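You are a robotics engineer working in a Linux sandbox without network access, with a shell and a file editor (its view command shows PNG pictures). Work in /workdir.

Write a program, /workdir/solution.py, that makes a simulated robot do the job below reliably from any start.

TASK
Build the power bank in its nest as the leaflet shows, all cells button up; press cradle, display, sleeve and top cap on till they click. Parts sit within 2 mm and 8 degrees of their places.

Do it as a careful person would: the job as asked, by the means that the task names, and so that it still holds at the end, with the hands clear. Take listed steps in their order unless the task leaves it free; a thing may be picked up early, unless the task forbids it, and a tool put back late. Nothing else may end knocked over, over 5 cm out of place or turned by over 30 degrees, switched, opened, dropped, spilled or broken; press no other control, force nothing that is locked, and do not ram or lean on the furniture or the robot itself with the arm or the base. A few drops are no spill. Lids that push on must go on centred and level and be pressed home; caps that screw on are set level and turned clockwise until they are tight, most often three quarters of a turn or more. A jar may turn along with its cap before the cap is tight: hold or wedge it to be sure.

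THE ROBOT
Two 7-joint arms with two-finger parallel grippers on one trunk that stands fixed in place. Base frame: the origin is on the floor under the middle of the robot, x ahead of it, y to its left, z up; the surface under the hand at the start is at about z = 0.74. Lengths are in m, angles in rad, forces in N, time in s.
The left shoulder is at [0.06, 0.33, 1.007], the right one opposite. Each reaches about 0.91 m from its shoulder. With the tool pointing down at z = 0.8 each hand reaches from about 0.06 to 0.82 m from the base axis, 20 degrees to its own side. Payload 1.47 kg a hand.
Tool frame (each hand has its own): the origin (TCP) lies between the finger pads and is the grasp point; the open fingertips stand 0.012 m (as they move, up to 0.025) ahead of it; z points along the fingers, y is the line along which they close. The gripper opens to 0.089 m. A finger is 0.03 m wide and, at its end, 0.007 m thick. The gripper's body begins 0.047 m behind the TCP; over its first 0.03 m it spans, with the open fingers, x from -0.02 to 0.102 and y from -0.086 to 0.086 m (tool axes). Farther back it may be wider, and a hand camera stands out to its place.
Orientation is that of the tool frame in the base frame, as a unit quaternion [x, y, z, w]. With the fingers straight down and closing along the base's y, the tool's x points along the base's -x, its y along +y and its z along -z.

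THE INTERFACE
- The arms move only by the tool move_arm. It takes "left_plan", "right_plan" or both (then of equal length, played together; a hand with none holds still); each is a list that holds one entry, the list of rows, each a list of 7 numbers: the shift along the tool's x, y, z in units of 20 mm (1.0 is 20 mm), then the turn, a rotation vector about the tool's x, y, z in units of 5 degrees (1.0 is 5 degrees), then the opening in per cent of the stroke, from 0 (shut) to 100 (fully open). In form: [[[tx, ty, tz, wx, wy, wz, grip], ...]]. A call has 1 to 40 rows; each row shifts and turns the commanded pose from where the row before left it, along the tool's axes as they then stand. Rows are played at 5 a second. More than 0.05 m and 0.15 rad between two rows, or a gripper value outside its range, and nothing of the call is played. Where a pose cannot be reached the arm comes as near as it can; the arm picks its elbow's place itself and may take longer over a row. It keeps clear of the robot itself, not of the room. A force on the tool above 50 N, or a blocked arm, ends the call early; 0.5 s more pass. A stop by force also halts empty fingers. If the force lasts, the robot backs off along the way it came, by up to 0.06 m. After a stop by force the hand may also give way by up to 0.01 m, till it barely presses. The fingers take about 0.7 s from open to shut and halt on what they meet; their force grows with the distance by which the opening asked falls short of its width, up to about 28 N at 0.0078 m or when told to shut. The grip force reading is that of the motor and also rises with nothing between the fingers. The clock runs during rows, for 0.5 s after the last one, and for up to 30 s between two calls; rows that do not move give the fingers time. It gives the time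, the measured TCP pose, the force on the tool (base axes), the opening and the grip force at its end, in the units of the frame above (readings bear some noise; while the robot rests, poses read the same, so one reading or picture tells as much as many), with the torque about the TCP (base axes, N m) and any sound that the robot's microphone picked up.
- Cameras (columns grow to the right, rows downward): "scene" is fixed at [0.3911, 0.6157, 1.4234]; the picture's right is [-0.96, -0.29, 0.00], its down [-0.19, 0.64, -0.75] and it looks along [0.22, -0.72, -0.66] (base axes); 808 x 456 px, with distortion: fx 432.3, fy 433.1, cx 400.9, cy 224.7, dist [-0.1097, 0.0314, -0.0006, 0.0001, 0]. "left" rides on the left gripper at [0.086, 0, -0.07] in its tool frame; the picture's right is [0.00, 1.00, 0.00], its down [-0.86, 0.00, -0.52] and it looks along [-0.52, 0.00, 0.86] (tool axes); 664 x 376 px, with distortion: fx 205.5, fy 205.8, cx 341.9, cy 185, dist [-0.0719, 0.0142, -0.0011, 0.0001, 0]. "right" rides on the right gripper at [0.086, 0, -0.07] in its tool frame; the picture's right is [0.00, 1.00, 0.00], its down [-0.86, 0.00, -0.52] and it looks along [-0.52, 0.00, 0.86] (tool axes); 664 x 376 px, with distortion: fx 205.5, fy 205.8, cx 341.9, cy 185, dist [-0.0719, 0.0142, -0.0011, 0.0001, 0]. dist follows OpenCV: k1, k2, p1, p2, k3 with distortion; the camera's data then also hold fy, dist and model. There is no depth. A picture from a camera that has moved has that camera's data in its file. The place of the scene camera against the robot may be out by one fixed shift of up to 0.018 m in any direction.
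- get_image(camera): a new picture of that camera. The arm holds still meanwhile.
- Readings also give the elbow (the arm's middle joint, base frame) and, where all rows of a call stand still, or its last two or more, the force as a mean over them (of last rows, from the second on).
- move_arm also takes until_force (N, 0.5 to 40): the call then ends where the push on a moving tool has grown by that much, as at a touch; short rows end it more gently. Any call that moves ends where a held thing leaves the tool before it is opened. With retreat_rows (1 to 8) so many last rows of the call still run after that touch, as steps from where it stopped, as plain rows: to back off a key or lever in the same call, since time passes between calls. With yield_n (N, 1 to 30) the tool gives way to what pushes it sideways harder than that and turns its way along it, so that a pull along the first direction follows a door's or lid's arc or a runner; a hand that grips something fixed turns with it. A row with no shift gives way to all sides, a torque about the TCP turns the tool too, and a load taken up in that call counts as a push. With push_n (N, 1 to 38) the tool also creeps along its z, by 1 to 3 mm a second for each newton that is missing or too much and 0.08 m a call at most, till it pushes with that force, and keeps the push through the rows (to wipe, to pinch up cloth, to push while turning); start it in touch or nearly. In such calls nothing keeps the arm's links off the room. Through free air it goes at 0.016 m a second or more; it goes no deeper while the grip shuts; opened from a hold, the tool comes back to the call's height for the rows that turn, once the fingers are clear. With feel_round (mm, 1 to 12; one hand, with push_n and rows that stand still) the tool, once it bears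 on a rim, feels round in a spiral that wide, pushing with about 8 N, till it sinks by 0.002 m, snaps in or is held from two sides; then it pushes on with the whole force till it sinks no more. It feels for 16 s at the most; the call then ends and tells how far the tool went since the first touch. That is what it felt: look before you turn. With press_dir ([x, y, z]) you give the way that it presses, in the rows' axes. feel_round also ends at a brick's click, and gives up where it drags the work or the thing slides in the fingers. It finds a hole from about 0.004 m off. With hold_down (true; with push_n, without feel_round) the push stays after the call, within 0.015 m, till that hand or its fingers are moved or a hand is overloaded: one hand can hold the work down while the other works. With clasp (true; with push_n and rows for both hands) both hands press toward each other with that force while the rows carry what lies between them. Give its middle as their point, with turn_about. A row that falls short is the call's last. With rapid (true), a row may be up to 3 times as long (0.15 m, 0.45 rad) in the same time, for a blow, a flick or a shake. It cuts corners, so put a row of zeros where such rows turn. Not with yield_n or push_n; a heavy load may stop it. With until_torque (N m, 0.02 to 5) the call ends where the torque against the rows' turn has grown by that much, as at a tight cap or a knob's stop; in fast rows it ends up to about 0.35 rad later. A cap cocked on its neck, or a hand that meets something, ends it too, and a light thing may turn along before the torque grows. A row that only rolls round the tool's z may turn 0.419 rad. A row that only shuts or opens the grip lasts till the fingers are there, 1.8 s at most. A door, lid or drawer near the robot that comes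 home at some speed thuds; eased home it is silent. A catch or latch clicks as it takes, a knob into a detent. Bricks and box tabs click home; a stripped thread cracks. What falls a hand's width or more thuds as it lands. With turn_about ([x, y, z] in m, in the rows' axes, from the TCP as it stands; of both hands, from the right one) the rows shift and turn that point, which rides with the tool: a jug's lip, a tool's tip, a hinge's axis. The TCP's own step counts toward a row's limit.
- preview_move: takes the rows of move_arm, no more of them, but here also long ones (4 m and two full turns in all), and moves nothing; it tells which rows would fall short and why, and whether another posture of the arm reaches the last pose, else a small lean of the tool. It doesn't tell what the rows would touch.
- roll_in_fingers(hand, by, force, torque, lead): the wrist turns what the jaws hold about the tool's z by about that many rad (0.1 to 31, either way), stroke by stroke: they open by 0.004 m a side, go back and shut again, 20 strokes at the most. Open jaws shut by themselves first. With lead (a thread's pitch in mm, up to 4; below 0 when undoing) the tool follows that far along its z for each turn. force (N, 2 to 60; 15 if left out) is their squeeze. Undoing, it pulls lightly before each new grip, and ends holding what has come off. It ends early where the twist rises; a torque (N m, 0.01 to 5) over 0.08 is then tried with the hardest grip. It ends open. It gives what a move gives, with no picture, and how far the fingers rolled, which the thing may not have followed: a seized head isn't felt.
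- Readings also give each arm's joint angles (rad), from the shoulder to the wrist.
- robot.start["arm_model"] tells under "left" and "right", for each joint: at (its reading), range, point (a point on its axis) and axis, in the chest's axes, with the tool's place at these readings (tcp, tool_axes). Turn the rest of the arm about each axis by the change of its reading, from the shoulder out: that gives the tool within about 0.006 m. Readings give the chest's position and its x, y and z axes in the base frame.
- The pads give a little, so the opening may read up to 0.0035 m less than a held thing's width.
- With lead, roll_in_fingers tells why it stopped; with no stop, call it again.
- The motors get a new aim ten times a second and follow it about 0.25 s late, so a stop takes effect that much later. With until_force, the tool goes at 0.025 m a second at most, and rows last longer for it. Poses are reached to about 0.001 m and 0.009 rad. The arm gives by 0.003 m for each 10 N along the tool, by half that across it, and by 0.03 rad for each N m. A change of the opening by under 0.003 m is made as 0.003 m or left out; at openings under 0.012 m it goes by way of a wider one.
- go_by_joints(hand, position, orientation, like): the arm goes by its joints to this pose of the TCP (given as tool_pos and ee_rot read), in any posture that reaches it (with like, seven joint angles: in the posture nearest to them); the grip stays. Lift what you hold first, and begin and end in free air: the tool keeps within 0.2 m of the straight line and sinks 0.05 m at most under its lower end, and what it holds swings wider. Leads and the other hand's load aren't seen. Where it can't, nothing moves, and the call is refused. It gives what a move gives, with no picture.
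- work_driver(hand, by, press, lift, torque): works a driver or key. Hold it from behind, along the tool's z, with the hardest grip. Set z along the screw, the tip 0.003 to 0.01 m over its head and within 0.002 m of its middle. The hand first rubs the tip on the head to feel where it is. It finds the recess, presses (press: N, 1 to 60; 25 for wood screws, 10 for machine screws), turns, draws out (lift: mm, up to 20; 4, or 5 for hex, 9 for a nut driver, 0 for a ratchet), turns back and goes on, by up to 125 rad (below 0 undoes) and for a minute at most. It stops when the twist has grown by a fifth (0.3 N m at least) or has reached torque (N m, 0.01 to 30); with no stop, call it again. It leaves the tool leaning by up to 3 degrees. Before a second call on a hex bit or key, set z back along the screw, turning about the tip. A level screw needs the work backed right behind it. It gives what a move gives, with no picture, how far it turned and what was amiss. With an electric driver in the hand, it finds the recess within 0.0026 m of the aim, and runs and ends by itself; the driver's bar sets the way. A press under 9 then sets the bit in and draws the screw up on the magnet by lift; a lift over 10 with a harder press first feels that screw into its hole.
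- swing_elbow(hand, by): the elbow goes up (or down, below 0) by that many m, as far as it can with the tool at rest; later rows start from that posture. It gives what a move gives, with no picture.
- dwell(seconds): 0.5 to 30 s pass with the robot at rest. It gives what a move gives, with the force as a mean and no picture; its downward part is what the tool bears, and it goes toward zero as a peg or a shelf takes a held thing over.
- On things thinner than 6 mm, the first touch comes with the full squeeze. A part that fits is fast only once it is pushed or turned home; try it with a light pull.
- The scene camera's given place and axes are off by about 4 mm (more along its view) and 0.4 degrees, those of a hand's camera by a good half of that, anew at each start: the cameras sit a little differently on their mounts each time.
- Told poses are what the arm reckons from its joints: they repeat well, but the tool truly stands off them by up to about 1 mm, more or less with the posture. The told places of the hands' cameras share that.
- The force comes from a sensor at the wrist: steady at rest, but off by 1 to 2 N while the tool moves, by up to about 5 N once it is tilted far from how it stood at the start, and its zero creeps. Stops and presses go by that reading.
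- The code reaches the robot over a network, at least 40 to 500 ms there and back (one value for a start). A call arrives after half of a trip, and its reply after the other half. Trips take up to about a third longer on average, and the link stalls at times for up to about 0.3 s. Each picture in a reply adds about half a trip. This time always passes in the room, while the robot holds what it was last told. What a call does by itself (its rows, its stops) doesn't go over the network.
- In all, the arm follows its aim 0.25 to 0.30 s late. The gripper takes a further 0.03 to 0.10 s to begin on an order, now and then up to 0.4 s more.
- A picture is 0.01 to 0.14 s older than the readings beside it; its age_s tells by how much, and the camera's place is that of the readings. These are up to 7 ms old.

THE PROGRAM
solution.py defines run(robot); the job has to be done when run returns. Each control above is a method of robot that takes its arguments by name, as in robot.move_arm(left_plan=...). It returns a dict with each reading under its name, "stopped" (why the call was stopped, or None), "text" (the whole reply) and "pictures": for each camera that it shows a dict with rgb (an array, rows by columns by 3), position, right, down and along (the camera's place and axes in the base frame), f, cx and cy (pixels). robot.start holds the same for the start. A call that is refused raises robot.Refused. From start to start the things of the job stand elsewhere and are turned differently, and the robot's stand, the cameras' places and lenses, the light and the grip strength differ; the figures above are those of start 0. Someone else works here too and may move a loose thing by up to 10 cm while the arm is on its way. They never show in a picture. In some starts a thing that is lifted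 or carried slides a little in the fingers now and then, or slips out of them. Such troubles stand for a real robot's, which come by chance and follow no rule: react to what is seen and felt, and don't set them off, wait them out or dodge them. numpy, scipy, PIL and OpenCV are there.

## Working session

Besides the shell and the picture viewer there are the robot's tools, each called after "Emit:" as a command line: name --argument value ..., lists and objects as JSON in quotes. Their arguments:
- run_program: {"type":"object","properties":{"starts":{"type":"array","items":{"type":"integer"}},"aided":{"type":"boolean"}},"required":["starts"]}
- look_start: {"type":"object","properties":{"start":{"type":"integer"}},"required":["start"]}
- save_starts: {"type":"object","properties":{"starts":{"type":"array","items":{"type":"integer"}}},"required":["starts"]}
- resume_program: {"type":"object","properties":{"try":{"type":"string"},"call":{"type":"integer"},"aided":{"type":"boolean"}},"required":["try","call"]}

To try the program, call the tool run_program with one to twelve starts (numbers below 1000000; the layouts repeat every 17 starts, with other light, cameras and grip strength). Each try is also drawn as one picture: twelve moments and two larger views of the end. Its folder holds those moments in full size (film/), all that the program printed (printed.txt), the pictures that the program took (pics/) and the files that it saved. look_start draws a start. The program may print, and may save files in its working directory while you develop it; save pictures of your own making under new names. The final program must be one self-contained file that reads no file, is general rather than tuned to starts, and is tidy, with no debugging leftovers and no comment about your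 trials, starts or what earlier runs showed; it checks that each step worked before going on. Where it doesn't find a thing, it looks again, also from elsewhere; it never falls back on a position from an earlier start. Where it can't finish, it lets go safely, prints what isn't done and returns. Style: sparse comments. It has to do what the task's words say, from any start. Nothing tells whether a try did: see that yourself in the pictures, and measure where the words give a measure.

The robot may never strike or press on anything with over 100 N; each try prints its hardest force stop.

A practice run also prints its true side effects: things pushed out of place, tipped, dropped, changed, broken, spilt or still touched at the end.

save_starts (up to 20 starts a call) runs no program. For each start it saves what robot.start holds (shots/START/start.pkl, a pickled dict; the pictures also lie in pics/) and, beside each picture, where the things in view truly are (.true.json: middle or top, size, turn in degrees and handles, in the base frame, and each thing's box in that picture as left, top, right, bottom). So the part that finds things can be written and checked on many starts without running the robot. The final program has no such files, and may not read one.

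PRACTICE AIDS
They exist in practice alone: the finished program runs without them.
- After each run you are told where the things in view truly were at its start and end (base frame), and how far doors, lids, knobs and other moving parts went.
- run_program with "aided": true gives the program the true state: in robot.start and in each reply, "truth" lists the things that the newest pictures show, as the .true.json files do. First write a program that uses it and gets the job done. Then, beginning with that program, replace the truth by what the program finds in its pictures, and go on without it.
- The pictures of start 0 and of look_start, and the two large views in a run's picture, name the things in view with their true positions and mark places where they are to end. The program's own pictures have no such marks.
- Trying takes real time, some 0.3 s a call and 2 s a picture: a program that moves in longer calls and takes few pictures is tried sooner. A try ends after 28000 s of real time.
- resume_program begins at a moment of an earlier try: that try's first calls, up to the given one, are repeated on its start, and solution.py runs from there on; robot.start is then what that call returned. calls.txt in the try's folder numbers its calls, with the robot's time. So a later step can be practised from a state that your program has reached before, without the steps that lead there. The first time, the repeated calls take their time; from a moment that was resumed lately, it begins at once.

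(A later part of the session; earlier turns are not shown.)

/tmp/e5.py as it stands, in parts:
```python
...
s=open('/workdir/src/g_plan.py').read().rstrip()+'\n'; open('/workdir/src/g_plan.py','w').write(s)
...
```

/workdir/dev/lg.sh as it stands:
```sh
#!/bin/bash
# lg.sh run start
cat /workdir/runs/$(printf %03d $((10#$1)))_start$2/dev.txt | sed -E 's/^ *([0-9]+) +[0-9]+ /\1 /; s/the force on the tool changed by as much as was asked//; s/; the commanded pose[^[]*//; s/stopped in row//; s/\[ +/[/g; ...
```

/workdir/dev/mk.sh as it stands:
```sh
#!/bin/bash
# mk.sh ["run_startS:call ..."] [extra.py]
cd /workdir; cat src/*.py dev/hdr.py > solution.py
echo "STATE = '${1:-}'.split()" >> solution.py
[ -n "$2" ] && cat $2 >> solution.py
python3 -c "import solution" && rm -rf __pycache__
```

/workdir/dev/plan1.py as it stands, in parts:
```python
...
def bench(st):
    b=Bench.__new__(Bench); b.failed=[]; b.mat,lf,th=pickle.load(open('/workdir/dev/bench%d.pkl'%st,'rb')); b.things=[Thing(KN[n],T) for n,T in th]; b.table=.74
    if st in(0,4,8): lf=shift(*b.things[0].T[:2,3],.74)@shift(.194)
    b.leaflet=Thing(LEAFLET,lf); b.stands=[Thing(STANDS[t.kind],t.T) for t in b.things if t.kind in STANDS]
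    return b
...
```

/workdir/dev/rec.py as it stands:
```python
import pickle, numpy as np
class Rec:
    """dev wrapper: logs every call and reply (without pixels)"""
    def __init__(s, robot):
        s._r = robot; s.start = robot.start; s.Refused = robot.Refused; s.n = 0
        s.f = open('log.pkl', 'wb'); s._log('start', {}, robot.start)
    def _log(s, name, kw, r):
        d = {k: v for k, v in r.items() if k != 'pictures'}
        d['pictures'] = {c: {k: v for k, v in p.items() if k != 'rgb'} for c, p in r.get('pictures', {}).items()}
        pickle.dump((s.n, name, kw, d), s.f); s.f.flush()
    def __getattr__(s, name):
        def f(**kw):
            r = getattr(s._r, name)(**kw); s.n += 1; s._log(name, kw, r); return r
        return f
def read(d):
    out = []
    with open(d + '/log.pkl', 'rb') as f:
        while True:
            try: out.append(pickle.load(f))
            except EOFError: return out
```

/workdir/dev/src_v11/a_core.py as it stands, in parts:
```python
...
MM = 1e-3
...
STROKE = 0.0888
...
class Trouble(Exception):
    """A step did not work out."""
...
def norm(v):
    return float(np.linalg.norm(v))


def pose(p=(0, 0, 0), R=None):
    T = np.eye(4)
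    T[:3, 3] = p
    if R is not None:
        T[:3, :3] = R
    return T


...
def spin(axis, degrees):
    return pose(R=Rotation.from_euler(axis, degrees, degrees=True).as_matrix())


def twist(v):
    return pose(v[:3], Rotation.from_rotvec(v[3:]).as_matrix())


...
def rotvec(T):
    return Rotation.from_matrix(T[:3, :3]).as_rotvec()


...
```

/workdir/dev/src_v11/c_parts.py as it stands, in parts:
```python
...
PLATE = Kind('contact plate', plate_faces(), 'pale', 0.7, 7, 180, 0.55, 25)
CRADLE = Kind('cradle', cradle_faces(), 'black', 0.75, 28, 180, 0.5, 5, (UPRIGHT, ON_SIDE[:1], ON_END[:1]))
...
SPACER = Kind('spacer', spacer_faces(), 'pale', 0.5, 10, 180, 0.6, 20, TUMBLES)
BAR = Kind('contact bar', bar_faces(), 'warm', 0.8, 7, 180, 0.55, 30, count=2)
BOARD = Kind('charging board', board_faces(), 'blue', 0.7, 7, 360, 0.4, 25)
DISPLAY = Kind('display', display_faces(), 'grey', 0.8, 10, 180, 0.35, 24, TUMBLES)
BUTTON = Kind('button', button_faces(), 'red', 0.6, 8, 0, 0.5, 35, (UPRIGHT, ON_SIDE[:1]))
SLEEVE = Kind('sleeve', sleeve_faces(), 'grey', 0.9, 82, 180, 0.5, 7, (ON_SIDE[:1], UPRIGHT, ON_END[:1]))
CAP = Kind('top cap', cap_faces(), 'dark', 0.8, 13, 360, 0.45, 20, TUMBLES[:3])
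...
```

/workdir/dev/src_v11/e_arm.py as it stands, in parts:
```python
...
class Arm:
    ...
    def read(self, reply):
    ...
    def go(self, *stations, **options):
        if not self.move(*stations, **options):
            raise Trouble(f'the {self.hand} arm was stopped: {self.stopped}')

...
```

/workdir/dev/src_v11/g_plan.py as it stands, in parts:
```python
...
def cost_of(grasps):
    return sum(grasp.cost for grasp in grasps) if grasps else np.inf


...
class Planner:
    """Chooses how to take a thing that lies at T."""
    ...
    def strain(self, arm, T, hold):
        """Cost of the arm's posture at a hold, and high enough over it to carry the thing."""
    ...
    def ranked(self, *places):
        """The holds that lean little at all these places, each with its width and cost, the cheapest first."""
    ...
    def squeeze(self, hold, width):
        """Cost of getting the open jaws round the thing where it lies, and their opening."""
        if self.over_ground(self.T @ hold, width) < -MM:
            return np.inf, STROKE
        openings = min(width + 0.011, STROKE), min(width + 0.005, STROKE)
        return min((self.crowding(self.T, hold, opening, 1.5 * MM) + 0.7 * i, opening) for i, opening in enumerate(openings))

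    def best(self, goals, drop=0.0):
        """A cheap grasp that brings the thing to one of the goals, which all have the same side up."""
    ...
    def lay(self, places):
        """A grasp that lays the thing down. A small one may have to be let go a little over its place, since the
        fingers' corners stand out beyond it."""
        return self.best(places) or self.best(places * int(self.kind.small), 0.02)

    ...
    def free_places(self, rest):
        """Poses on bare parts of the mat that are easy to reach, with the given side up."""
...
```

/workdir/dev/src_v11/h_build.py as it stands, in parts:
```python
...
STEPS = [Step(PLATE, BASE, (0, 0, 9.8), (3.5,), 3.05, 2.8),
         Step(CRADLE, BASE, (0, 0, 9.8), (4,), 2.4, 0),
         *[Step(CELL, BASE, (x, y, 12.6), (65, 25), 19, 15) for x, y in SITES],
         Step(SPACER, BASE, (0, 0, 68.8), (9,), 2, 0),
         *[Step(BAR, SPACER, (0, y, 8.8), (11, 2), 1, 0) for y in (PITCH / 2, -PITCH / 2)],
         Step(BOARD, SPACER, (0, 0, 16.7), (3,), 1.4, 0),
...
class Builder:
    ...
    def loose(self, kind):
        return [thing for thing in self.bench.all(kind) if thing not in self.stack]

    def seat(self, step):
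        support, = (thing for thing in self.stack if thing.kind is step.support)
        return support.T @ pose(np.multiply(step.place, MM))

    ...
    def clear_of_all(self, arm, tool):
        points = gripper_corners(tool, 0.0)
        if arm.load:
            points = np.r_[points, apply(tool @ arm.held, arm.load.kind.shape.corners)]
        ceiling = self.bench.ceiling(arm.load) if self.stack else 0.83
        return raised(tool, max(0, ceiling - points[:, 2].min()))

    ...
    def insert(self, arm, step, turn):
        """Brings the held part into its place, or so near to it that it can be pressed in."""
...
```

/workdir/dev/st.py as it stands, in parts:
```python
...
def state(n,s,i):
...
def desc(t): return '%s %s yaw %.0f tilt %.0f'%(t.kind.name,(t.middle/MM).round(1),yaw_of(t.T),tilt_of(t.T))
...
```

```bash
cd /workdir; cp -r src dev/src_v11; cat dev/exp6.py; cat dev/sliplist.py; python3 dev/sliplist.py 46 | cut -c1-200; cat dev/verify.py | head -40
```

```text
def scramble(self, kinds):
    rng = np.random.default_rng(int(abs(self.nest.T[0, 3]) * 1e7) % 100000)
    done = []
    for kind in kinds:
        try:
            thing = [t for t in self.loose(kind) if t not in done and (tilt_of(t.T) < 20 or kind is SLEEVE)][0]; done.append(thing)
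            P = Planner(self.bench, self.arms, thing)
            goals = [shift(*self.nest.T[:2, 3], 0.83) @ spin('z', a) @ pose(R=thing.T[:3, :3]) for a in range(0, 360, 90)]
            g, = P.best(goals); arm = g.arm
            pics = self.sight(thing, g) or self.sight(thing, g)
            if not pics or not self.pick(thing, g, pics): continue
            up = raised(self.clear_of_all(arm, arm.aim), rng.uniform(0, 0.03) + 0.05 * (kind is SLEEVE))
            if kind is SLEEVE:
                up = min((up @ spin('x', a * rng.uniform(30, 85)) for a in (-1, 1)), key=lambda T: arm.chain.solve(T) is None)
                if arm.chain.solve(up) is None: up = raised(arm.aim, 0.15) @ spin('y', 25)
            arm.go(self.clear_of_all(arm, arm.aim), up)
            way = (self.nest.T[:3, 3] - up[:3, 3]) * (1, 1, 0) * rng.uniform(0.0, 0.9) + rng.normal(0, 0.02, 3) * (1, 1, 0)
            end = pose(way) @ up @ twist(np.r_[0, 0, 0, rng.normal(0, 0.16, 3)])
            n = max(5, int(norm(way) / 0.04) + 1); turn = rotvec(inv(up) @ end)
            poses = [pose(way * i / n) @ up @ twist(np.r_[0, 0, 0, turn * i / n]) for i in range(n + 1)]
            rows = [[*(s[:3, 3] / 0.02), *(rotvec(s) / np.radians(5)), 100 * min((arm.jaws if i < n - 3 else arm.width + 0.012) / STROKE, 1)] for i, s in enumerate(inv(a) @ b for a, b in zip(poses, poses[1:]))]
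            thing.T, thing.lost, arm.load = raised(end @ arm.held, -0.11), True, None
            arm.read(arm.robot.move_arm(**{arm.hand + '_plan': [np.array(rows).tolist()]})); arm.aim = arm.T.copy() if arm.stopped else end; arm.jaws = min(arm.width + 0.012, STROKE)
            log('DROPPED', kind.name, thing.middle / MM)
        except Exception as e:
            log('skip', kind.name, repr(e))
            for a in self.arms:
                if a.load: a.load = None; a.move(jaws=STROKE)
def build(self):
    self.get_ready(); log.save(self)
    scramble(self, [PLATE, CRADLE, SPACER, BAR, BAR, BOARD, DISPLAY, BUTTON, CAP, CELL, CELL, CELL, SLEEVE])
    log.save(self)
    self.survey(OUTLOOKS[0]); self.survey(OUTLOOKS[1]); log.save(self)
    self.parked = set(self.arms)
Builder.build = build
import sys,glob,re; sys.path.insert(0,'/workdir/dev')
from rec import read
import numpy as np
for f in sorted(glob.glob('/workdir/runs/0*')):
    if int(f.split('/')[-1][:3])<int(sys.argv[1]): continue
    try: txt=open(f+'/dev.txt').read()
    except: continue
    if 'slipped' not in txt: continue
    L={x[0]:x for x in read(f)}
    for l in txt.split('\n'):
        if 'gripped' in l or 'REGRIP' in l: g=int(l.split()[0])
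        if 'slipped' in l:
            c=int(l.split()[0]); r=L[c][3]; h='left' if ('left_plan' in L[c][2] or L[c][2].get('hand')=='left') else 'right'
            p,p0=np.array(r[h+'_tool_pos']),np.array(L[g][3][h+'_tool_pos']); name=l.split('the ')[1].split(' slipped')[0].split()[-1]
            seen={}
            for k in range(c,c+30):
                if k in L and L[k][1]=='get_image':
                    for t in L[k][3].get('truth',[]):
                        if t['name'].endswith(name) and (name!='cell' or t['tilt']>3 or np.linalg.norm(np.subtract(t['centre'],p)[:2])<.012): seen[tuple(np.round(t['centre'],2))]=t
            t=min(seen.values(),key=lambda t:np.linalg.norm(np.subtract(t['centre'],p)[:2]),default=None)
            print(f.split('/')[-1],c,name,'+%d calls %.1fs'%(c-g,r['t']-L[g][3]['t']),((p-p0)*1e3).round(),'->',t and ((np.subtract(t['centre'],(*p[:2],.746))*1e3).round(),t['tilt']))
046_start107 92 cell +2 calls 2.9s [ 0.  0. 86.] -> None
046_start107 135 cell +2 calls 2.8s [ 0. -0. 85.] -> None
046_start107 181 cell +3 calls 5.2s [-66.  38. 128.] -> None
046_start107 240 cell +2 calls 3.1s [-0.  0. 96.] -> None
046_start107 426 cell +3 calls 7.6s [  9. -42. 117.] -> None
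046_start110 97 cell +2 calls 3.1s [-0.  1. 86.] -> None
046_start110 339 bar +2 calls 3.0s [ -1.  -1. 101.] -> None
046_start110 511 cap +3 calls 4.7s [ 95. -61. 131.] -> None
046_start115 184 cell +2 calls 2.6s [ 0. -1. 98.] -> None
046_start116 283 bar +9 calls 18.6s [  47. -257.   72.] -> None
052_start82 226 plate +3 calls 4.8s [33. 57. 88.] -> (array([ 21., -20.,   1.]), 0)
import sys; sys.path.insert(0,'/workdir/dev')
from slips import *
Z={PLATE:.757,CRADLE:.770,CELL:.791,SPACER:.825,BAR:.828,BOARD:.837,DISPLAY:.838,BUTTON:.838,SLEEVE:.797,CAP:.841}
for d in sorted(glob.glob('/workdir/runs/%03d_*'%int(sys.argv[1]))):
    L=read(d); T=[(c,t) for c,n,kw,r in L for t in r.get('truth',[]) if t['name'] in NM]
    p=next(t['centre'] for c,t in T if NM[t['name']] is PLATE); N=np.array([p[0]+.075,p[1]-.13]); out=[]; worst=(0,'')
    for s in STEPS:
        xy=N+np.array([s.place[1],-s.place[0]])*MM
        t=[t for c,t in T if NM[t['name']] is s.kind and (s.kind.count==1 or norm(t['centre'][:2]-xy)<.009)]
        if not t: out.append(s.kind.name+' unseen'); continue
        t=t[-1]; e=(t['centre']-np.r_[xy,Z[s.kind]])/MM; yaw=wrap(t['yaw']+90,s.kind.period or 1e-3); worst=max(worst,(round(norm(e),1),s.kind.name))
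        if norm(e)>1.7 or t['tilt']>3 or abs(yaw)>3: out.append('%s %s tilt %d yaw %.0f'%(s.kind.name,e.round(1),t['tilt'],yaw))
    print(d.split('/')[-1],worst,*out,sep=' | ')
```

```bash
cd /workdir; cat > dev/exp13.py <<'E'
_fly, DROPPED = Builder.fly, set()
def fly(self, arm, tool, jaws):
    thing = arm.load
    if not thing or thing.kind in DROPPED or thing.kind not in DROP: return _fly(self, arm, tool, jaws)
    DROPPED.add(thing.kind)
    rng = np.random.default_rng(int(abs(arm.T[0, 3]) * 1e7) % 100000 + len(DROPPED))
    up, end = self.clear_of_all(arm, arm.aim), self.clear_of_all(arm, tool)
    arm.go(up)
    share = rng.uniform(0.05, 0.8) * (rng.random() < 0.65)
    way, turn = (end - up)[:3, 3] * share, rotvec(inv(up) @ end) * share
    turn *= min(1, 0.7 / (norm(turn) + 1e-9))
    n = max(6, int(norm(way) / 0.02) + 1)
    poses = [pose(way * i / n) @ up @ twist(np.r_[0, 0, 0, turn * i / n]) for i in range(n + 1)]
    wide = min(arm.width + 0.008, STROKE)
    rows = [[*(s[:3, 3] / 0.02), *(rotvec(s) / np.radians(5)), 100 * (arm.jaws if i < n - 3 else wide) / STROKE] for i, s in enumerate(inv(a) @ b for a, b in zip(poses, poses[1:]))]
    arm.read(arm.robot.move_arm(**{arm.hand + '_plan': [np.array(rows).tolist()]})); arm.aim = arm.T.copy() if arm.stopped else poses[-1]; arm.jaws = wide
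    thing.T, thing.lost, arm.load = arm.T @ arm.held, True, None
    raise Trouble(f'TESTDROP {thing.kind.name} {(thing.middle / MM).round()}')
DROP = (PLATE, CRADLE, SPACER, BAR, BOARD, DISPLAY, BUTTON, SLEEVE, CAP)
Builder.fly = fly
E
dev/mk.sh "" dev/exp13.py
```

```text
(no output)
```

Emit:
run_program --starts '[117,118,119,120,121,122,123,124]' --aided true

```text
start 117: the program ran to its end; ended at 2397 s after 1436 calls; force stops 0; side effects: none; picture: runs/053_start117/film.png
truly, at the start (base frame, m): contact plate middle [0.495, 0.195, 0.755], turned -90.0 degrees; lithium cell middle [0.554, -0.087, 0.778], turned 111.0 degrees; lithium cell middle [0.692, 0.014, 0.778], turned 92.0 degrees; lithium cell middle [0.562, -0.051, 0.778], turned 162.0 degrees; lithium cell middle [0.739, -0.176, 0.778], turned -146.0 degrees; lithium cell middle [0.59, -0.089, 0.778], turned 86.0 degrees; lithium cell middle [0.731, -0.029, 0.778], turned 20.0 degrees; lithium cell middle [0.629, 0.1, 0.778], turned 104.0 degrees; lithium cell middle [0.647, -0.199, 0.778], turned -46.0 degrees; cell spacer middle [0.712, 0.144, 0.756], turned -71.0 degrees; contact bar middle [0.485, 0.32, 0.758], turned -90.0 degrees; contact bar middle [0.53, 0.32, 0.758], turned -90.0 degrees; charging board middle [0.6, 0.32, 0.76], turned -90.0 degrees; power button cap middle [0.727, 0.067, 0.751], turned 55.0 degrees; cell cradle middle [0.57, 0.195, 0.76], turned -90.0 degrees; charge display middle [0.72, 0.367, 0.751], turned 115.0 degrees
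truly, at the end (base frame, m): charging board middle [0.569, 0.066, 0.837], turned -90.0 degrees; power button cap middle [0.569, 0.037, 0.838], turned 25.0 degrees; charge display middle [0.569, 0.06, 0.838], turned 90.0 degrees; metal sleeve middle [0.57, 0.066, 0.797], turned 89.0 degrees; top cap middle [0.57, 0.066, 0.841], turned -91.0 degrees
TESTDROP contact plate [554. 137. 836.]; looking again
the contact plate was missed; looking again
the contact plate is not home; looking again
TESTDROP cradle [587. 153. 846.]; looking again
TESTDROP spacer [712. 144. 854.]; looking again
TESTDROP contact bar [569. 171. 873.]; looking again
the contact bar was missed; looking again
TESTDROP charging board [581. 193. 880.]; looking again
TESTDROP display [611. 184. 882.]; looking again
TESTDROP button [727.  67. 869.]; looking again
the button slipped out of the fingers; looking again
TESTDROP sleeve [465.  13. 895.]; looking again
the sleeve slipped out of the fingers; looking again
TESTDROP top cap [544.  66. 884.]; looking again
the top cap slipped out of the fingers; looking again
the power bank is built

start 118: the program ran to its end; ended at 1661 s after 1032 calls; force stops 0; side effects: none; picture: runs/053_start118/film.png
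truly, at the start (base frame, m): contact plate middle [0.545, 0.195, 0.755], turned -90.0 degrees; lithium cell middle [0.746, 0.195, 0.778], turned -103.0 degrees; lithium cell middle [0.625, -0.087, 0.778], turned -12.0 degrees; lithium cell middle [0.778, 0.019, 0.778], turned -60.0 degrees; lithium cell middle [0.765, -0.252, 0.778], turned 154.0 degrees; lithium cell middle [0.731, 0.01, 0.778], turned -119.0 degrees; lithium cell middle [0.783, 0.107, 0.778], turned 99.0 degrees; lithium cell middle [0.615, -0.009, 0.778], turned -135.0 degrees; lithium cell middle [0.685, -0.257, 0.778], turned -172.0 degrees; cell spacer middle [0.709, 0.097, 0.756], turned 156.0 degrees; contact bar middle [0.535, 0.32, 0.758], turned -90.0 degrees; contact bar middle [0.58, 0.32, 0.758], turned -90.0 degrees; charging board middle [0.65, 0.32, 0.76], turned -90.0 degrees; power button cap middle [0.66, 0.19, 0.751], turned 173.0 degrees; cell cradle middle [0.62, 0.195, 0.76], turned -90.0 degrees; charge display middle [0.707, 0.4, 0.751], turned -37.0 degrees
truly, at the end (base frame, m): charging board middle [0.62, 0.065, 0.837], turned -90.0 degrees; power button cap middle [0.621, 0.036, 0.838], turned -2.0 degrees; charge display middle [0.62, 0.059, 0.838], turned -90.0 degrees; metal sleeve middle [0.62, 0.065, 0.797], turned 90.0 degrees; top cap middle [0.62, 0.065, 0.841], turned -90.0 degrees
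TESTDROP contact plate [544. 196. 836.]; looking again
TESTDROP cradle [619. 196. 846.]; looking again
the cell slipped out of the fingers; looking again
the cell slipped out of the fingers; looking again
TESTDROP spacer [687. 105. 859.]; looking again
TESTDROP contact bar [579. 321. 859.]; looking again
the contact bar slipped out of the fingers; looking again
TESTDROP charging board [640. 261. 872.]; looking again
TESTDROP display [694. 360. 872.]; looking again
TESTDROP button [629. 126. 884.]; looking again
the button is not home; looking again
TESTDROP sleeve [ 538. -232.  888.]; looking again
TESTDROP top cap [534.  41. 871.]; looking again
the power bank is built

start 119: the program ran to its end; ended at 1874 s after 1021 calls; force stops 0; side effects: none; picture: runs/053_start119/film.png
truly, at the start (base frame, m): contact plate middle [0.545, 0.095, 0.755], turned -90.0 degrees; lithium cell middle [0.636, -0.116, 0.778], turned -35.0 degrees; lithium cell middle [0.765, -0.083, 0.778], turned 90.0 degrees; lithium cell middle [0.702, -0.06, 0.778], turned 75.0 degrees; lithium cell middle [0.727, -0.321, 0.778], turned -96.0 degrees; lithium cell middle [0.611, -0.195, 0.778], turned 100.0 degrees; lithium cell middle [0.675, -0.224, 0.778], turned -164.0 degrees; lithium cell middle [0.777, -0.048, 0.778], turned -34.0 degrees; lithium cell middle [0.688, -0.343, 0.778], turned 12.0 degrees; cell spacer middle [0.702, 0.056, 0.756], turned 105.0 degrees; contact bar middle [0.535, 0.22, 0.758], turned -90.0 degrees; contact bar middle [0.58, 0.22, 0.758], turned -90.0 degrees; charging board middle [0.65, 0.22, 0.76], turned -90.0 degrees; power button cap middle [0.786, 0.185, 0.751], turned -137.0 degrees; cell cradle middle [0.62,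 0.095, 0.76], turned -90.0 degrees; charge display middle [0.626, 0.318, 0.745], turned 22.0 degrees
truly, at the end (base frame, m): metal sleeve middle [0.62, -0.035, 0.797], turned 90.0 degrees; top cap middle [0.62, -0.035, 0.841], turned -90.0 degrees
TESTDROP contact plate [592.  46. 835.]; looking again
the contact plate was missed; looking again
TESTDROP cradle [620.  95. 845.]; looking again
TESTDROP spacer [692.  52. 855.]; looking again
TESTDROP contact bar [599. 143. 865.]; looking again
TESTDROP charging board [636. 130. 875.]; looking again
TESTDROP display [594. 143. 876.]; looking again
TESTDROP button [720. 119. 868.]; looking again
the button is not where it was seen; looking again
TESTDROP sleeve [454. -31. 910.]; looking again
TESTDROP top cap [ 508. -277.  869.]; looking again
the power bank is built

start 120: the program ran to its end; ended at 1745 s after 999 calls; force stops 0; side effects: none; picture: runs/053_start120/film.png
truly, at the start (base frame, m): contact plate middle [0.495, 0.145, 0.755], turned -90.0 degrees; lithium cell middle [0.621, -0.125, 0.778], turned 166.0 degrees; lithium cell middle [0.732, 0.035, 0.778], turned -177.0 degrees; lithium cell middle [0.568, -0.186, 0.778], turned -28.0 degrees; lithium cell middle [0.73, -0.246, 0.778], turned 179.0 degrees; lithium cell middle [0.729, -0.12, 0.778], turned 6.0 degrees; lithium cell middle [0.621, -0.05, 0.778], turned 30.0 degrees; lithium cell middle [0.61, -0.183, 0.778], turned 137.0 degrees; lithium cell middle [0.685, -0.253, 0.778], turned 20.0 degrees; cell spacer middle [0.671, 0.054, 0.756], turned -60.0 degrees; contact bar middle [0.485, 0.27, 0.758], turned -90.0 degrees; contact bar middle [0.53, 0.27, 0.758], turned -90.0 degrees; charging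 board middle [0.6, 0.27, 0.76], turned -90.0 degrees; power button cap middle [0.733, 0.192, 0.751], turned 35.0 degrees; cell cradle middle [0.65, 0.159, 0.76], turned 111.0 degrees; charge display middle [0.652, 0.362, 0.749], turned -114.0 degrees
truly, at the end (base frame, m): cell spacer middle [0.57, 0.015, 0.825], turned -90.0 degrees; charging board middle [0.57, 0.015, 0.837], turned -90.0 degrees; power button cap middle [0.57, -0.014, 0.838], turned -85.0 degrees; charge display middle [0.57, 0.009, 0.838], turned -90.0 degrees; metal sleeve middle [0.57, 0.015, 0.797], turned 90.0 degrees; top cap middle [0.57, 0.015, 0.841], turned -90.0 degrees
TESTDROP contact plate [495. 145. 835.]; looking again
TESTDROP cradle [649. 159. 845.]; looking again
TESTDROP spacer [590.  71. 871.]; looking again
TESTDROP contact bar [529. 270. 858.]; looking again
TESTDROP charging board [585. 171. 876.]; looking again
TESTDROP display [624. 273. 873.]; looking again
TESTDROP button [604.  83. 883.]; looking again
TESTDROP sleeve [ 465. -103.  906.]; looking again
TESTDROP top cap [505. -70. 878.]; looking again
the power bank is built

start 121: the program ran to its end; ended at 1631 s after 987 calls; force stops 0; side effects: none; picture: runs/053_start121/film.png
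truly, at the start (base frame, m): contact plate middle [0.495, 0.145, 0.755], turned -90.0 degrees; lithium cell middle [0.692, -0.018, 0.778], turned 59.0 degrees; lithium cell middle [0.638, -0.025, 0.778], turned -165.0 degrees; lithium cell middle [0.739, 0.033, 0.778], turned 79.0 degrees; lithium cell middle [0.655, -0.304, 0.778], turned 73.0 degrees; lithium cell middle [0.652, 0.022, 0.778], turned -6.0 degrees; lithium cell middle [0.578, -0.098, 0.778], turned -131.0 degrees; lithium cell middle [0.564, -0.142, 0.778], turned -80.0 degrees; lithium cell middle [0.698, -0.239, 0.778], turned -132.0 degrees; cell spacer middle [0.682, 0.112, 0.756], turned -171.0 degrees; contact bar middle [0.485, 0.27, 0.758], turned -90.0 degrees; contact bar middle [0.53, 0.27, 0.758], turned -90.0 degrees; charging board middle [0.6, 0.27, 0.76], turned -90.0 degrees; cell cradle middle [0.57, 0.145, 0.76], turned -90.0 degrees; charge display middle [0.555, 0.347, 0.751], turned -56.0 degrees; metal sleeve middle [0.456, -0.215, 0.769], turned -121.0 degrees
truly, at the end (base frame, m): charging board middle [0.57, 0.015, 0.837], turned -91.0 degrees; power button cap middle [0.57, -0.014, 0.838], turned 89.0 degrees; charge display middle [0.57, 0.009, 0.838], turned -91.0 degrees; metal sleeve middle [0.57, 0.015, 0.797], turned -91.0 degrees; top cap middle [0.57, 0.015, 0.841], turned -91.0 degrees
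TESTDROP contact plate [495. 145. 836.]; looking again
TESTDROP cradle [570.  85. 845.]; looking again
the spacer has moved; looking again
TESTDROP spacer [587. 113. 861.]; looking again
TESTDROP contact bar [557. 169. 867.]; looking again
TESTDROP charging board [595. 239. 868.]; looking again
TESTDROP display [561. 249. 875.]; looking again
TESTDROP button [700. 188. 869.]; looking again
TESTDROP sleeve [454. -69. 908.]; looking again
TESTDROP top cap [344.  68. 870.]; looking again
the power bank is built

start 122: the program ran to its end; ended at 3433 s after 1467 calls; force stops 0; side effects: none; picture: runs/053_start122/film.png
truly, at the start (base frame, m): contact plate middle [0.495, 0.095, 0.755], turned -90.0 degrees; lithium cell middle [0.571, 0.04, 0.778], turned -30.0 degrees; lithium cell middle [0.548, 0.088, 0.778], turned -88.0 degrees; lithium cell middle [0.699, 0.077, 0.778], turned -116.0 degrees; lithium cell middle [0.622, -0.334, 0.778], turned 42.0 degrees; lithium cell middle [0.69, 0.004, 0.778], turned 117.0 degrees; lithium cell middle [0.564, -0.166, 0.778], turned 149.0 degrees; lithium cell middle [0.614, -0.187, 0.778], turned 80.0 degrees; lithium cell middle [0.581, -0.421, 0.749], turned 177.0 degrees; cell spacer middle [0.65, 0.095, 0.756], turned -90.0 degrees; contact bar middle [0.485, 0.22, 0.758], turned -90.0 degrees; contact bar middle [0.53, 0.22, 0.758], turned -90.0 degrees; charging board middle [0.6, 0.22, 0.76], turned -90.0 degrees; power button cap middle [0.723, 0.01, 0.751], turned 55.0 degrees; cell cradle middle [0.68, -0.083, 0.76], turned 179.0 degrees; charge display middle [0.718, 0.318, 0.745], turned 83.0 degrees
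truly, at the end (base frame, m): cell spacer middle [0.57, -0.035, 0.825], turned -89.0 degrees; charging board middle [0.57, -0.036, 0.837], turned -89.0 degrees; power button cap middle [0.571, -0.064, 0.838], turned 91.0 degrees; charge display middle [0.571, -0.042, 0.838], turned 91.0 degrees; metal sleeve middle [0.57, -0.035, 0.797], turned 91.0 degrees; top cap middle [0.57, -0.035, 0.841], turned -89.0 degrees
TESTDROP contact plate [531.  47. 834.]; looking again
the contact plate is not where it was slid to; looking again
the contact plate slipped out of the fingers; looking again
TESTDROP cradle [630. -84. 845.]; looking again
the cell slipped out of the fingers; looking again
the cell slipped out of the fingers; looking again
the cell slipped out of the fingers; looking again
TESTDROP spacer [650.  95. 853.]; looking again
TESTDROP contact bar [530. 221. 859.]; looking again
the contact bar was missed; looking again
TESTDROP charging board [587. 138. 872.]; looking again
TESTDROP display [658. 215. 873.]; looking again
TESTDROP button [618. -80. 873.]; looking again
the button slipped out of the fingers; looking again
the button has moved; looking again
TESTDROP sleeve [ 448. -157.  894.]; looking again
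TESTDROP top cap [ 517. -129.  869.]; looking again
the power bank is built

start 123: the program ran to its end; ended at 2953 s after 1161 calls; force stops 0; side effects: none; picture: runs/053_start123/film.png
truly, at the start (base frame, m): contact plate middle [0.545, 0.045, 0.755], turned -90.0 degrees; lithium cell middle [0.775, -0.095, 0.778], turned 146.0 degrees; lithium cell middle [0.761, -0.001, 0.778], turned -5.0 degrees; lithium cell middle [0.786, -0.193, 0.778], turned -55.0 degrees; lithium cell middle [0.692, -0.359, 0.778], turned 8.0 degrees; lithium cell middle [0.753, -0.134, 0.778], turned 126.0 degrees; lithium cell middle [0.623, -0.222, 0.778], turned 160.0 degrees; lithium cell middle [0.718, -0.127, 0.778], turned 13.0 degrees; lithium cell middle [0.606, -0.321, 0.778], turned -102.0 degrees; cell spacer middle [0.747, 0.129, 0.756], turned -40.0 degrees; contact bar middle [0.535, 0.17, 0.758], turned -90.0 degrees; contact bar middle [0.58, 0.17, 0.758], turned -90.0 degrees; charging board middle [0.65, 0.17, 0.76], turned -90.0 degrees; power button cap middle [0.688, -0.081, 0.751], turned 153.0 degrees; cell cradle middle [0.642, 0.059, 0.76], turned 158.0 degrees; charge display middle [0.646, 0.236, 0.751], turned 112.0 degrees
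truly, at the end (base frame, m): lithium cell middle [0.609, -0.095, 0.791], turned 45.0 degrees; lithium cell middle [0.61, -0.074, 0.791], turned 90.0 degrees; lithium cell middle [0.63, -0.054, 0.791], turned 113.0 degrees; lithium cell middle [0.61, -0.054, 0.791], turned 67.0 degrees; lithium cell middle [0.609, -0.115, 0.791], turned -46.0 degrees; cell spacer middle [0.62, -0.085, 0.825], turned -90.0 degrees; contact bar middle [0.61, -0.085, 0.828], turned -90.0 degrees; contact bar middle [0.63, -0.085, 0.828], turned -90.0 degrees; charging board middle [0.62, -0.085, 0.837], turned -90.0 degrees; power button cap middle [0.524, -0.03, 0.75], turned 180.0 degrees; cell cradle middle [0.62, -0.085, 0.77], turned -90.0 degrees; charge display middle [0.62, -0.091, 0.838], turned 90.0 degrees; metal sleeve middle [0.54, -0.196, 0.769], turned 115.0 degrees; top cap middle [0.436, -0.129, 0.746], turned -121.0 degrees
TESTDROP contact plate [594. -74. 836.]; looking again
the contact plate was missed; looking again
TESTDROP cradle [636.  37. 845.]; looking again
the cell slipped out of the fingers; looking again
TESTDROP spacer [704.  79. 857.]; looking again
TESTDROP contact bar [613.  49. 863.]; looking again
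TESTDROP charging board [645. 138. 868.]; looking again
TESTDROP display [595.  17. 881.]; looking again
the display slipped out of the fingers; looking again
TESTDROP button [666. -69. 875.]; looking again
the button was missed; looking again
not done: button, sleeve, top cap

start 124: the program ran to its end; ended at 2168 s after 1021 calls; force stops 0; side effects: none; picture: runs/053_start124/film.png
truly, at the start (base frame, m): contact plate middle [0.495, 0.145, 0.755], turned -90.0 degrees; lithium cell middle [0.629, 0.067, 0.778], turned -111.0 degrees; lithium cell middle [0.655, 0.01, 0.778], turned 27.0 degrees; lithium cell middle [0.578, -0.192, 0.778], turned 16.0 degrees; lithium cell middle [0.595, -0.284, 0.778], turned 51.0 degrees; lithium cell middle [0.621, -0.038, 0.778], turned -157.0 degrees; lithium cell middle [0.721, 0.029, 0.778], turned 168.0 degrees; lithium cell middle [0.734, -0.133, 0.778], turned -132.0 degrees; lithium cell middle [0.701, -0.251, 0.778], turned -141.0 degrees; cell spacer middle [0.654, 0.119, 0.756], turned -8.0 degrees; contact bar middle [0.485, 0.27, 0.758], turned -90.0 degrees; contact bar middle [0.53, 0.27, 0.758], turned -90.0 degrees; charging board middle [0.6, 0.27, 0.76], turned -90.0 degrees; power button cap middle [0.7, 0.206, 0.751], turned 96.0 degrees; cell cradle middle [0.57, 0.145, 0.76], turned -90.0 degrees; charge display middle [0.724, 0.284, 0.751], turned 171.0 degrees
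truly, at the end (base frame, m): charging board middle [0.57, 0.015, 0.837], turned -91.0 degrees; power button cap middle [0.57, -0.014, 0.838], turned 66.0 degrees; charge display middle [0.57, 0.009, 0.838], turned 89.0 degrees; metal sleeve middle [0.57, 0.015, 0.797], turned 90.0 degrees; top cap middle [0.57, 0.015, 0.841], turned -91.0 degrees
TESTDROP contact plate [506. 134. 835.]; looking again
TESTDROP cradle [570.  84. 845.]; looking again
TESTDROP spacer [653. 120. 854.]; looking again
TESTDROP contact bar [536. 249. 861.]; looking again
TESTDROP charging board [585. 171. 875.]; looking again
TESTDROP display [723. 284. 868.]; looking again
TESTDROP button [606.  97. 883.]; looking again
TESTDROP sleeve [437. -62. 904.]; looking again
TESTDROP top cap [525.  61. 881.]; looking again
the power bank is built
```

```bash
cd /workdir; python3 dev/verify.py 53; W=140 dev/lg.sh 53 123 | awk '/TESTDROP button/{f=1} f' | head -70
```

```text
053_start117 | (1.4, 'display') | sleeve unseen | top cap unseen
053_start118 | (1.0, 'button') | sleeve unseen | top cap unseen
053_start119 | (1.5, 'button') | button [ 1.  -1.1  0. ] tilt 180 yaw 0 | sleeve unseen | top cap unseen
053_start120 | (0.9, 'cell') | sleeve unseen | top cap unseen
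053_start121 | (77.0, 'top cap') | top cap [ 0. 61. 47.] tilt 0 yaw 0
053_start122 | (1.4, 'display') | button [ 1.  -0.1  0. ] tilt 180 yaw -0 | sleeve unseen | top cap unseen
053_start123 | (154.9, 'button') | button [-96.   83.9 -88. ] tilt 90 yaw -0 | sleeve unseen | top cap unseen
053_start124 | (1.0, 'cell') | button [ 0.  -0.1  0. ] tilt 180 yaw -0 | sleeve unseen | top cap unseen
794 TROUBLE TESTDROP button [666. -69. 875.]
828 HUNT button True 0.66 [683.6 -94.31 752.33] 86 [683.26 -94.55 750.6] 90.0
828 == STEP 15 button cpu 194
828 grasp right STAGE 2.8 [-22.11 0. 2.] 0 9
831 sight button 0.69 [0. 0.82 0.05 5.56 0. -0.] [683.35 -94.87 750.59] 90.0 1
833 last look 0.61 [-0. -0.08 0.05 -0.41 -0.01 -0.]
835 gripped 8.7 [0.21 -0.08 -0.39] [-0.2 -0.7 0.4]
840 in hand button [0.78 0.76 0.76 0.73 -0.54 -0.57 -0.54 -0.56] [0.01 -0.06 0. 0. -0. 0.]
842 set down [-0.09 0.3 -0.1] [0. -0.9 0.1]
843 == STEP 15 button cpu 221
843 grasp right STAGE 1.7 [-22.11 0. 2.] 0 9
845 sight button 0.62 [0. 0. -0.25 1.21 0. -0.] [523.53 -110.11 750.59] 90.0 1
847 last look 0.65 [-0. 0.92 0.54 0.07 0. -0.]
849 gripped 8.7 [0.06 -0.1 0.11] [0.3 -1.1 0.3]
852 in hand button [0.77 0.75 -0.19 -0.22 -0.46 -0.48 -0.47 -0.49] [-0.66 -0.03 -0.05 -0. -0.07 0.]
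854 set down [0.01 -0.07 0.45] [0.1 -0.9 0.5]
855 == STEP 15 button cpu 255
855 grasp right STAGE 1.7 [-22.11 0. 2.] 0 9
857 sight button 0.64 [0. -2.44 -0.61 2.26 0. -0.] [521. -109.75 750.59] 90.0 1
859 last look 0.61 [0. 0.45 0.27 0.02 0. -0.]
861 gripped 8.7 [0.5 -0.04 -0.19] [0. -1.1 0.3]
864 in hand button [0.8 0.77 -0.22 -0.22 -0.53 -0.55 -0.52 -0.55] [-0.45 -0.02 -0.03 -0. -0.04 0.]
866 set down [0.68 -0.06 0.27] [0.2 -1. 1.]
867 == STEP 15 button cpu 290
867 grasp right STAGE 1.7 [-22.11 0. 2.] 0 9
869 sight button 0.62 [0. -0.81 -0.79 -0.21 0. 0.] [522.84 -109.58 750.59] 90.0 1
871 last look 0.53 [-0. 0.07 0.77 0.2 0. -0.]
876 gripped 8.7 [0.03 -0.13 0.51] [-0.1 -1.2 0.7]
879 in hand button [0.81 0.79 -0.18 -0.18 -0.5 -0.53 -0.51 -0.54] [-0.73 -0.08 -0.06 0. -0.05 0.01]
881 set down [0.48 -0.32 -0.06] [0.2 -1.1 0.4]
882 == STEP 15 button cpu 324
882 grasp right STAGE 1.7 [-22.11 0. 2.] 0 9
884 sight button 0.64 [0. -0.35 -0.99 0.61 0. -0.] [523.23 -109.37 750.59] 90.0 1
886 last look 0.59 [0. 0.88 0.11 0.37 0. -0.]
889 gripped 8.7 [0.32 -0.07 0.11] [0.1 -1.2 0.4]
892 in hand button [0.82 0.78 0.79 -0.21 -0.48 -0.51 -0.49 -0.52] [-0.34 -0.05 -0.02 0. -0.01 0.]
894 set down [0.36 0.11 0.28] [0. -1.3 0.9]
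895 == STEP 15 button cpu 355
895 grasp right STAGE 1.7 [-22.11 0. 2.] 0 9
897 sight button 0.65 [0. -0.36 -1.35 -0.1 0. 0.] [523.28 -109.01 750.59] 90.0 1
899 last look 0.59 [-0. 0.06 1.04 0.3 0. -0.]
902 gripped 8.7 [0.96 0.43 -0.29] [0.2 -1.1 0.3]
905 in hand button [0.72 0.75 -0.2 -0.23 -0.48 -0.5 -0.49 -0.5] SWUNG [-0.39 -0.02 -0.01 -0. -5.38 0.]
907 set down [1.4 0.35 -0.84] [0. -1.1 0.4]
908 == STEP 15 button cpu 386
908 grasp right STAGE 1.7 [-22.11 0. 2.] 0 9
910 sight button 0.65 [0. -0.33 -1.65 -0.53 0. 0.] [523.35 -108.71 750.59] 90.0 1
912 last look 0.59 [0. 0.5 0.37 0.01 0. -0.]
915 gripped 8.7 [0.96 0.08 -0.19] [0. -1.2 0.6]
918 in hand button [0.8 0.78 0.78 -0.21 -0.47 -0.49 -0.45 -0.5] [-0.26 -0.04 -0.01 0. 0. 0.]
920 set down [1.4 0.13 -0.01] [0.1 -1.1 0.5]
921 == STEP 15 button cpu 418
921 grasp right STAGE 1.7 [-22.11 0. 2.] 0 9
923 sight button 0.62 [0. -0.79 -2.13 1.47 -0. 0.] [522.72 -108.23 750.59] 90.0 1
925 last look 0.54 [-0. 0.83 0.55 -0.12 0.01 0.]
927 gripped 8.7 [1.59 0.17 0.01] [0.3 -1.6 0.4]
930 in hand button [0.79 0.76 0.76 0.73 -0.49 -0.52 -0.5 -0.53] [-0.37 -0.03 -0.03 -0. -0.05 0.01]
932 set down [1.08 0.53 -0.02] [0.4 -1. 0.6]
933 == STEP 15 button cpu 451
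933 grasp right STAGE 1.7 [-22.11 0. 2.] 0 9
935 sight button 0.66 [0. -0.09 -0.97 -0.14 0. 0.] [523.56 -109.39 750.59] 90.0 1
937 last look 0.58 [-0. 0.4 0.52 0.22 0.01 -0.]
939 gripped 8.7 [1.44 0.45 -0.39] [0.2 -1.3 0.2]
942 in hand button [0.77 0.75 0.75 0.76 -0.53 -0.55 -0.52 -0.55] [-0.17 -0.04 -0.01 0. -0.01 0.01]
944 set down [1.7 0.42 -0.01] [0.3 -1.4 0.4]
945 == STEP 15 button cpu 481
945 grasp right STAGE 1.7 [-22.11 0. 2.] 0 9
947 sight button 0.63 [0. -0.54 -1.27 0.72 0. -0.] [523.04 -109.1 750.59] 90.0 1
949 last look 0.57 [0. 0.75 -0.17 0.25 0. -0.]
951 gripped 8.7 [1.15 0.21 -0.09] [-0.2 -1.3 -0.1]
```

```bash
cd /workdir; cat > /tmp/h.py <<'E'
import sys; sys.path.insert(0,'/workdir/dev')
from st import *
for c in (828,855):
    B=state(53,123,c); t,=B.loose(BUTTON); print(desc(t), t.T[:3,2].round(2), len(B.bench.failed))
    for o in B.bench.things:
        if o not in B.stack: print('   ',desc(o))
    step=STEPS[15]; goals = [B.seat(step) @ spin('z', yaw) for yaw in range(0, 360, 45)]
    P=Planner(B.bench,B.arms,t); places=P.free_places(np.eye(4)); print(len(places),[ (p[:2,3]/MM).round() for p in places[::12]])
    d=P.lay(places); print('lay',[(x.arm.hand,round(x.cost,1),x.hold[:3,3]/MM) for x in d])
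    if d: print('then',cost_of(Planner(B.bench,B.arms,t,d[0].goal).best(goals,0)))
    R=P.ranked(t.T,places[0]); print(len(R))
    for h,w,cst in R[:400:40]: print('  ',(h[:3,3]/MM).round(1),h[:3,2].round(2),round(cst,1),P.squeeze(h,w),[round(P.strain(a,t.T,h),1) for a in B.arms])
E
python3 /tmp/h.py;  W=140 dev/lg.sh 53 123 | tail -22
```

```text
button [683.3 -94.5 750.6] yaw 19 tilt 90 [-0.94 -0.33 -0.  ] 1
    nest [620.1 -85.3 752.5] yaw -90 tilt 0
    rack [ 722.7 -247.6  756.3] yaw 90 tilt 0
    sleeve [ 539.8 -195.3  769.5] yaw 115 tilt 90
    top cap [ 436.1 -129.   746.8] yaw -121 tilt 0
    button [683.3 -94.5 750.6] yaw 19 tilt 90
48 [array([523., -51.]), array([613.,  29.]), array([ 523., -111.]), array([603.,  89.])]
lay []
1074
   [-15.7   0.   22.9] [ 0.71  0.   -0.71] 10.4 (inf, 0.0888) [np.float64(1.6), inf]
   [-14.5   3.9  23.6] [ 0.68 -0.18 -0.71] 10.8 (inf, 0.0888) [np.float64(1.5), inf]
   [-19.3  -5.2  18.6] [ 0.68  0.18 -0.71] 11.0 (inf, 0.0888) [np.float64(2.0), np.float64(1.1)]
   [-20.6   5.5  17.2] [ 0.68 -0.18 -0.71] 11.2 (inf, 0.0888) [np.float64(1.5), inf]
   [-22.3   6.   13.3] [ 0.68 -0.18 -0.71] 11.5 (inf, 0.0888) [np.float64(1.5), inf]
   [-13.4   3.6  26.7] [ 0.68 -0.18 -0.71] 11.6 (inf, 0.0888) [np.float64(1.9), inf]
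   [-10.7  -2.9  29.5] [ 0.68  0.18 -0.71] 11.9 (inf, 0.0888) [np.float64(1.4), inf]
   [-23.3   6.2  15.7] [ 0.68 -0.18 -0.71] 12.3 (inf, 0.0888) [np.float64(1.9), inf]
   [-11.4   0.   29.9] [ 0.71  0.   -0.71] 13.2 (inf, 0.0888) [np.float64(1.6), inf]
   [-18.5  -5.   22.1] [ 0.68  0.18 -0.71] 13.3 (inf, 0.0888) [np.float64(2.0), inf]
button [ 523.6 -110.4  750.6] yaw -27 tilt 90 [-0. -1.  0.] 1
    nest [620.1 -85.3 752.5] yaw -90 tilt 0
    rack [ 722.7 -247.6  756.3] yaw 90 tilt 0
    sleeve [ 539.8 -195.3  769.5] yaw 115 tilt 90
    top cap [ 436.1 -129.   746.8] yaw -121 tilt 0
    button [ 523.6 -110.4  750.6] yaw -27 tilt 90
48 [array([523., -51.]), array([ 523., -111.]), array([613.,  29.]), array([603.,  89.])]
lay []
1074
   [-15.7   0.   22.9] [ 0.71  0.   -0.71] 10.4 (inf, 0.0888) [inf, np.float64(1.4)]
   [-14.5  -3.9  23.6] [ 0.68  0.18 -0.71] 10.8 (inf, 0.0888) [inf, inf]
   [-19.3   5.2  18.6] [ 0.68 -0.18 -0.71] 11.0 (inf, 0.0888) [inf, np.float64(0.5)]
   [-20.6  -5.5  17.2] [ 0.68  0.18 -0.71] 11.2 (inf, 0.0888) [inf, np.float64(0.5)]
   [-22.3  -6.   13.3] [ 0.68  0.18 -0.71] 11.5 (inf, 0.0888) [inf, np.float64(2.1)]
   [-13.4  -3.6  26.7] [ 0.68  0.18 -0.71] 11.6 (inf, 0.0888) [inf, np.float64(0.5)]
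   [-10.7   2.9  29.5] [ 0.68 -0.18 -0.71] 11.9 (inf, 0.0888) [inf, np.float64(0.5)]
   [-23.3  -6.2  15.7] [ 0.68  0.18 -0.71] 12.3 (inf, 0.0888) [inf, np.float64(2.1)]
   [-11.4   0.   29.9] [ 0.71  0.   -0.71] 13.2 (inf, 0.0888) [inf, np.float64(1.4)]
   [-18.5   5.   22.1] [ 0.68 -0.18 -0.71] 13.3 (inf, 0.0888) [inf, np.float64(0.5)]
1123 == STEP 15 button cpu 847
1123 grasp right STAGE 2.1 [22.11 0. 6.] 0 9
1125 sight button 0.64 [-0. 0.76 0.08 -0.44 -0. -0.] [522.84 -30.44 750.59] 90.0 1
1127 last look 0.63 [-0.01 -0.42 -0.5 -0.1 -0. -0.]
1129 gripped 8.7 [-0.11 0.07 -0.39] [0.1 -1.7 0.5]
1132 in hand button [0.68 0.66 0.66 0.63 -0.63 -0.65 -0.62 -0.65] [-0.19 -0.02 -0.01 -0. 0.01 -0.]
1134 set down [0.33 0.04 0.39] [0.4 -1.8 0.8]
1135 == STEP 15 button cpu 875
1135 grasp right STAGE 2.1 [22.11 0. 6.] 0 9
1137 sight button 0.67 [-0. 1.36 -0.99 -1.27 -0. -0.] [522.16 -29.37 750.59] 90.0 1
1139 last look 0.67 [-0. -0.9 0.14 -0.36 -0. -0.]
1141 gripped 8.7 [0.12 -0.04 -0.49] [-0.1 -1.9 0.6]
1144 in hand button [0.65 0.63 0.63 0.6 -0.62 -0.65 -0.61 -0.64] [-0.06 -0.01 -0. -0. -0.01 -0.]
1146 set down [0.64 0.25 -0.3] [0.2 -2. 0.6]
1147 == STEP 15 button cpu 902
1147 grasp right STAGE 2.1 [22.11 0. 6.] 0 9
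1149 sight button 0.67 [-0. 0.36 -0.54 -0.25 -0. -0.] [523.25 -29.82 750.59] 90.0 1
1151 last look 0.65 [-0.01 -1. -0.18 -0.06 -0. -0.]
1153 gripped 8.7 [0.17 -0.05 0.01] [0. -2.4 0.3]
1156 in hand button [0.26 0.23 -0.34 -0.37 0.37 0.34 0.34 0.32] SLID [0.01 -0.01 5.54 0. 0. -0.]
1158 set down [0.34 0.36 4.14] [0.3 -2. 0.4]
1161 END cpu 931
```

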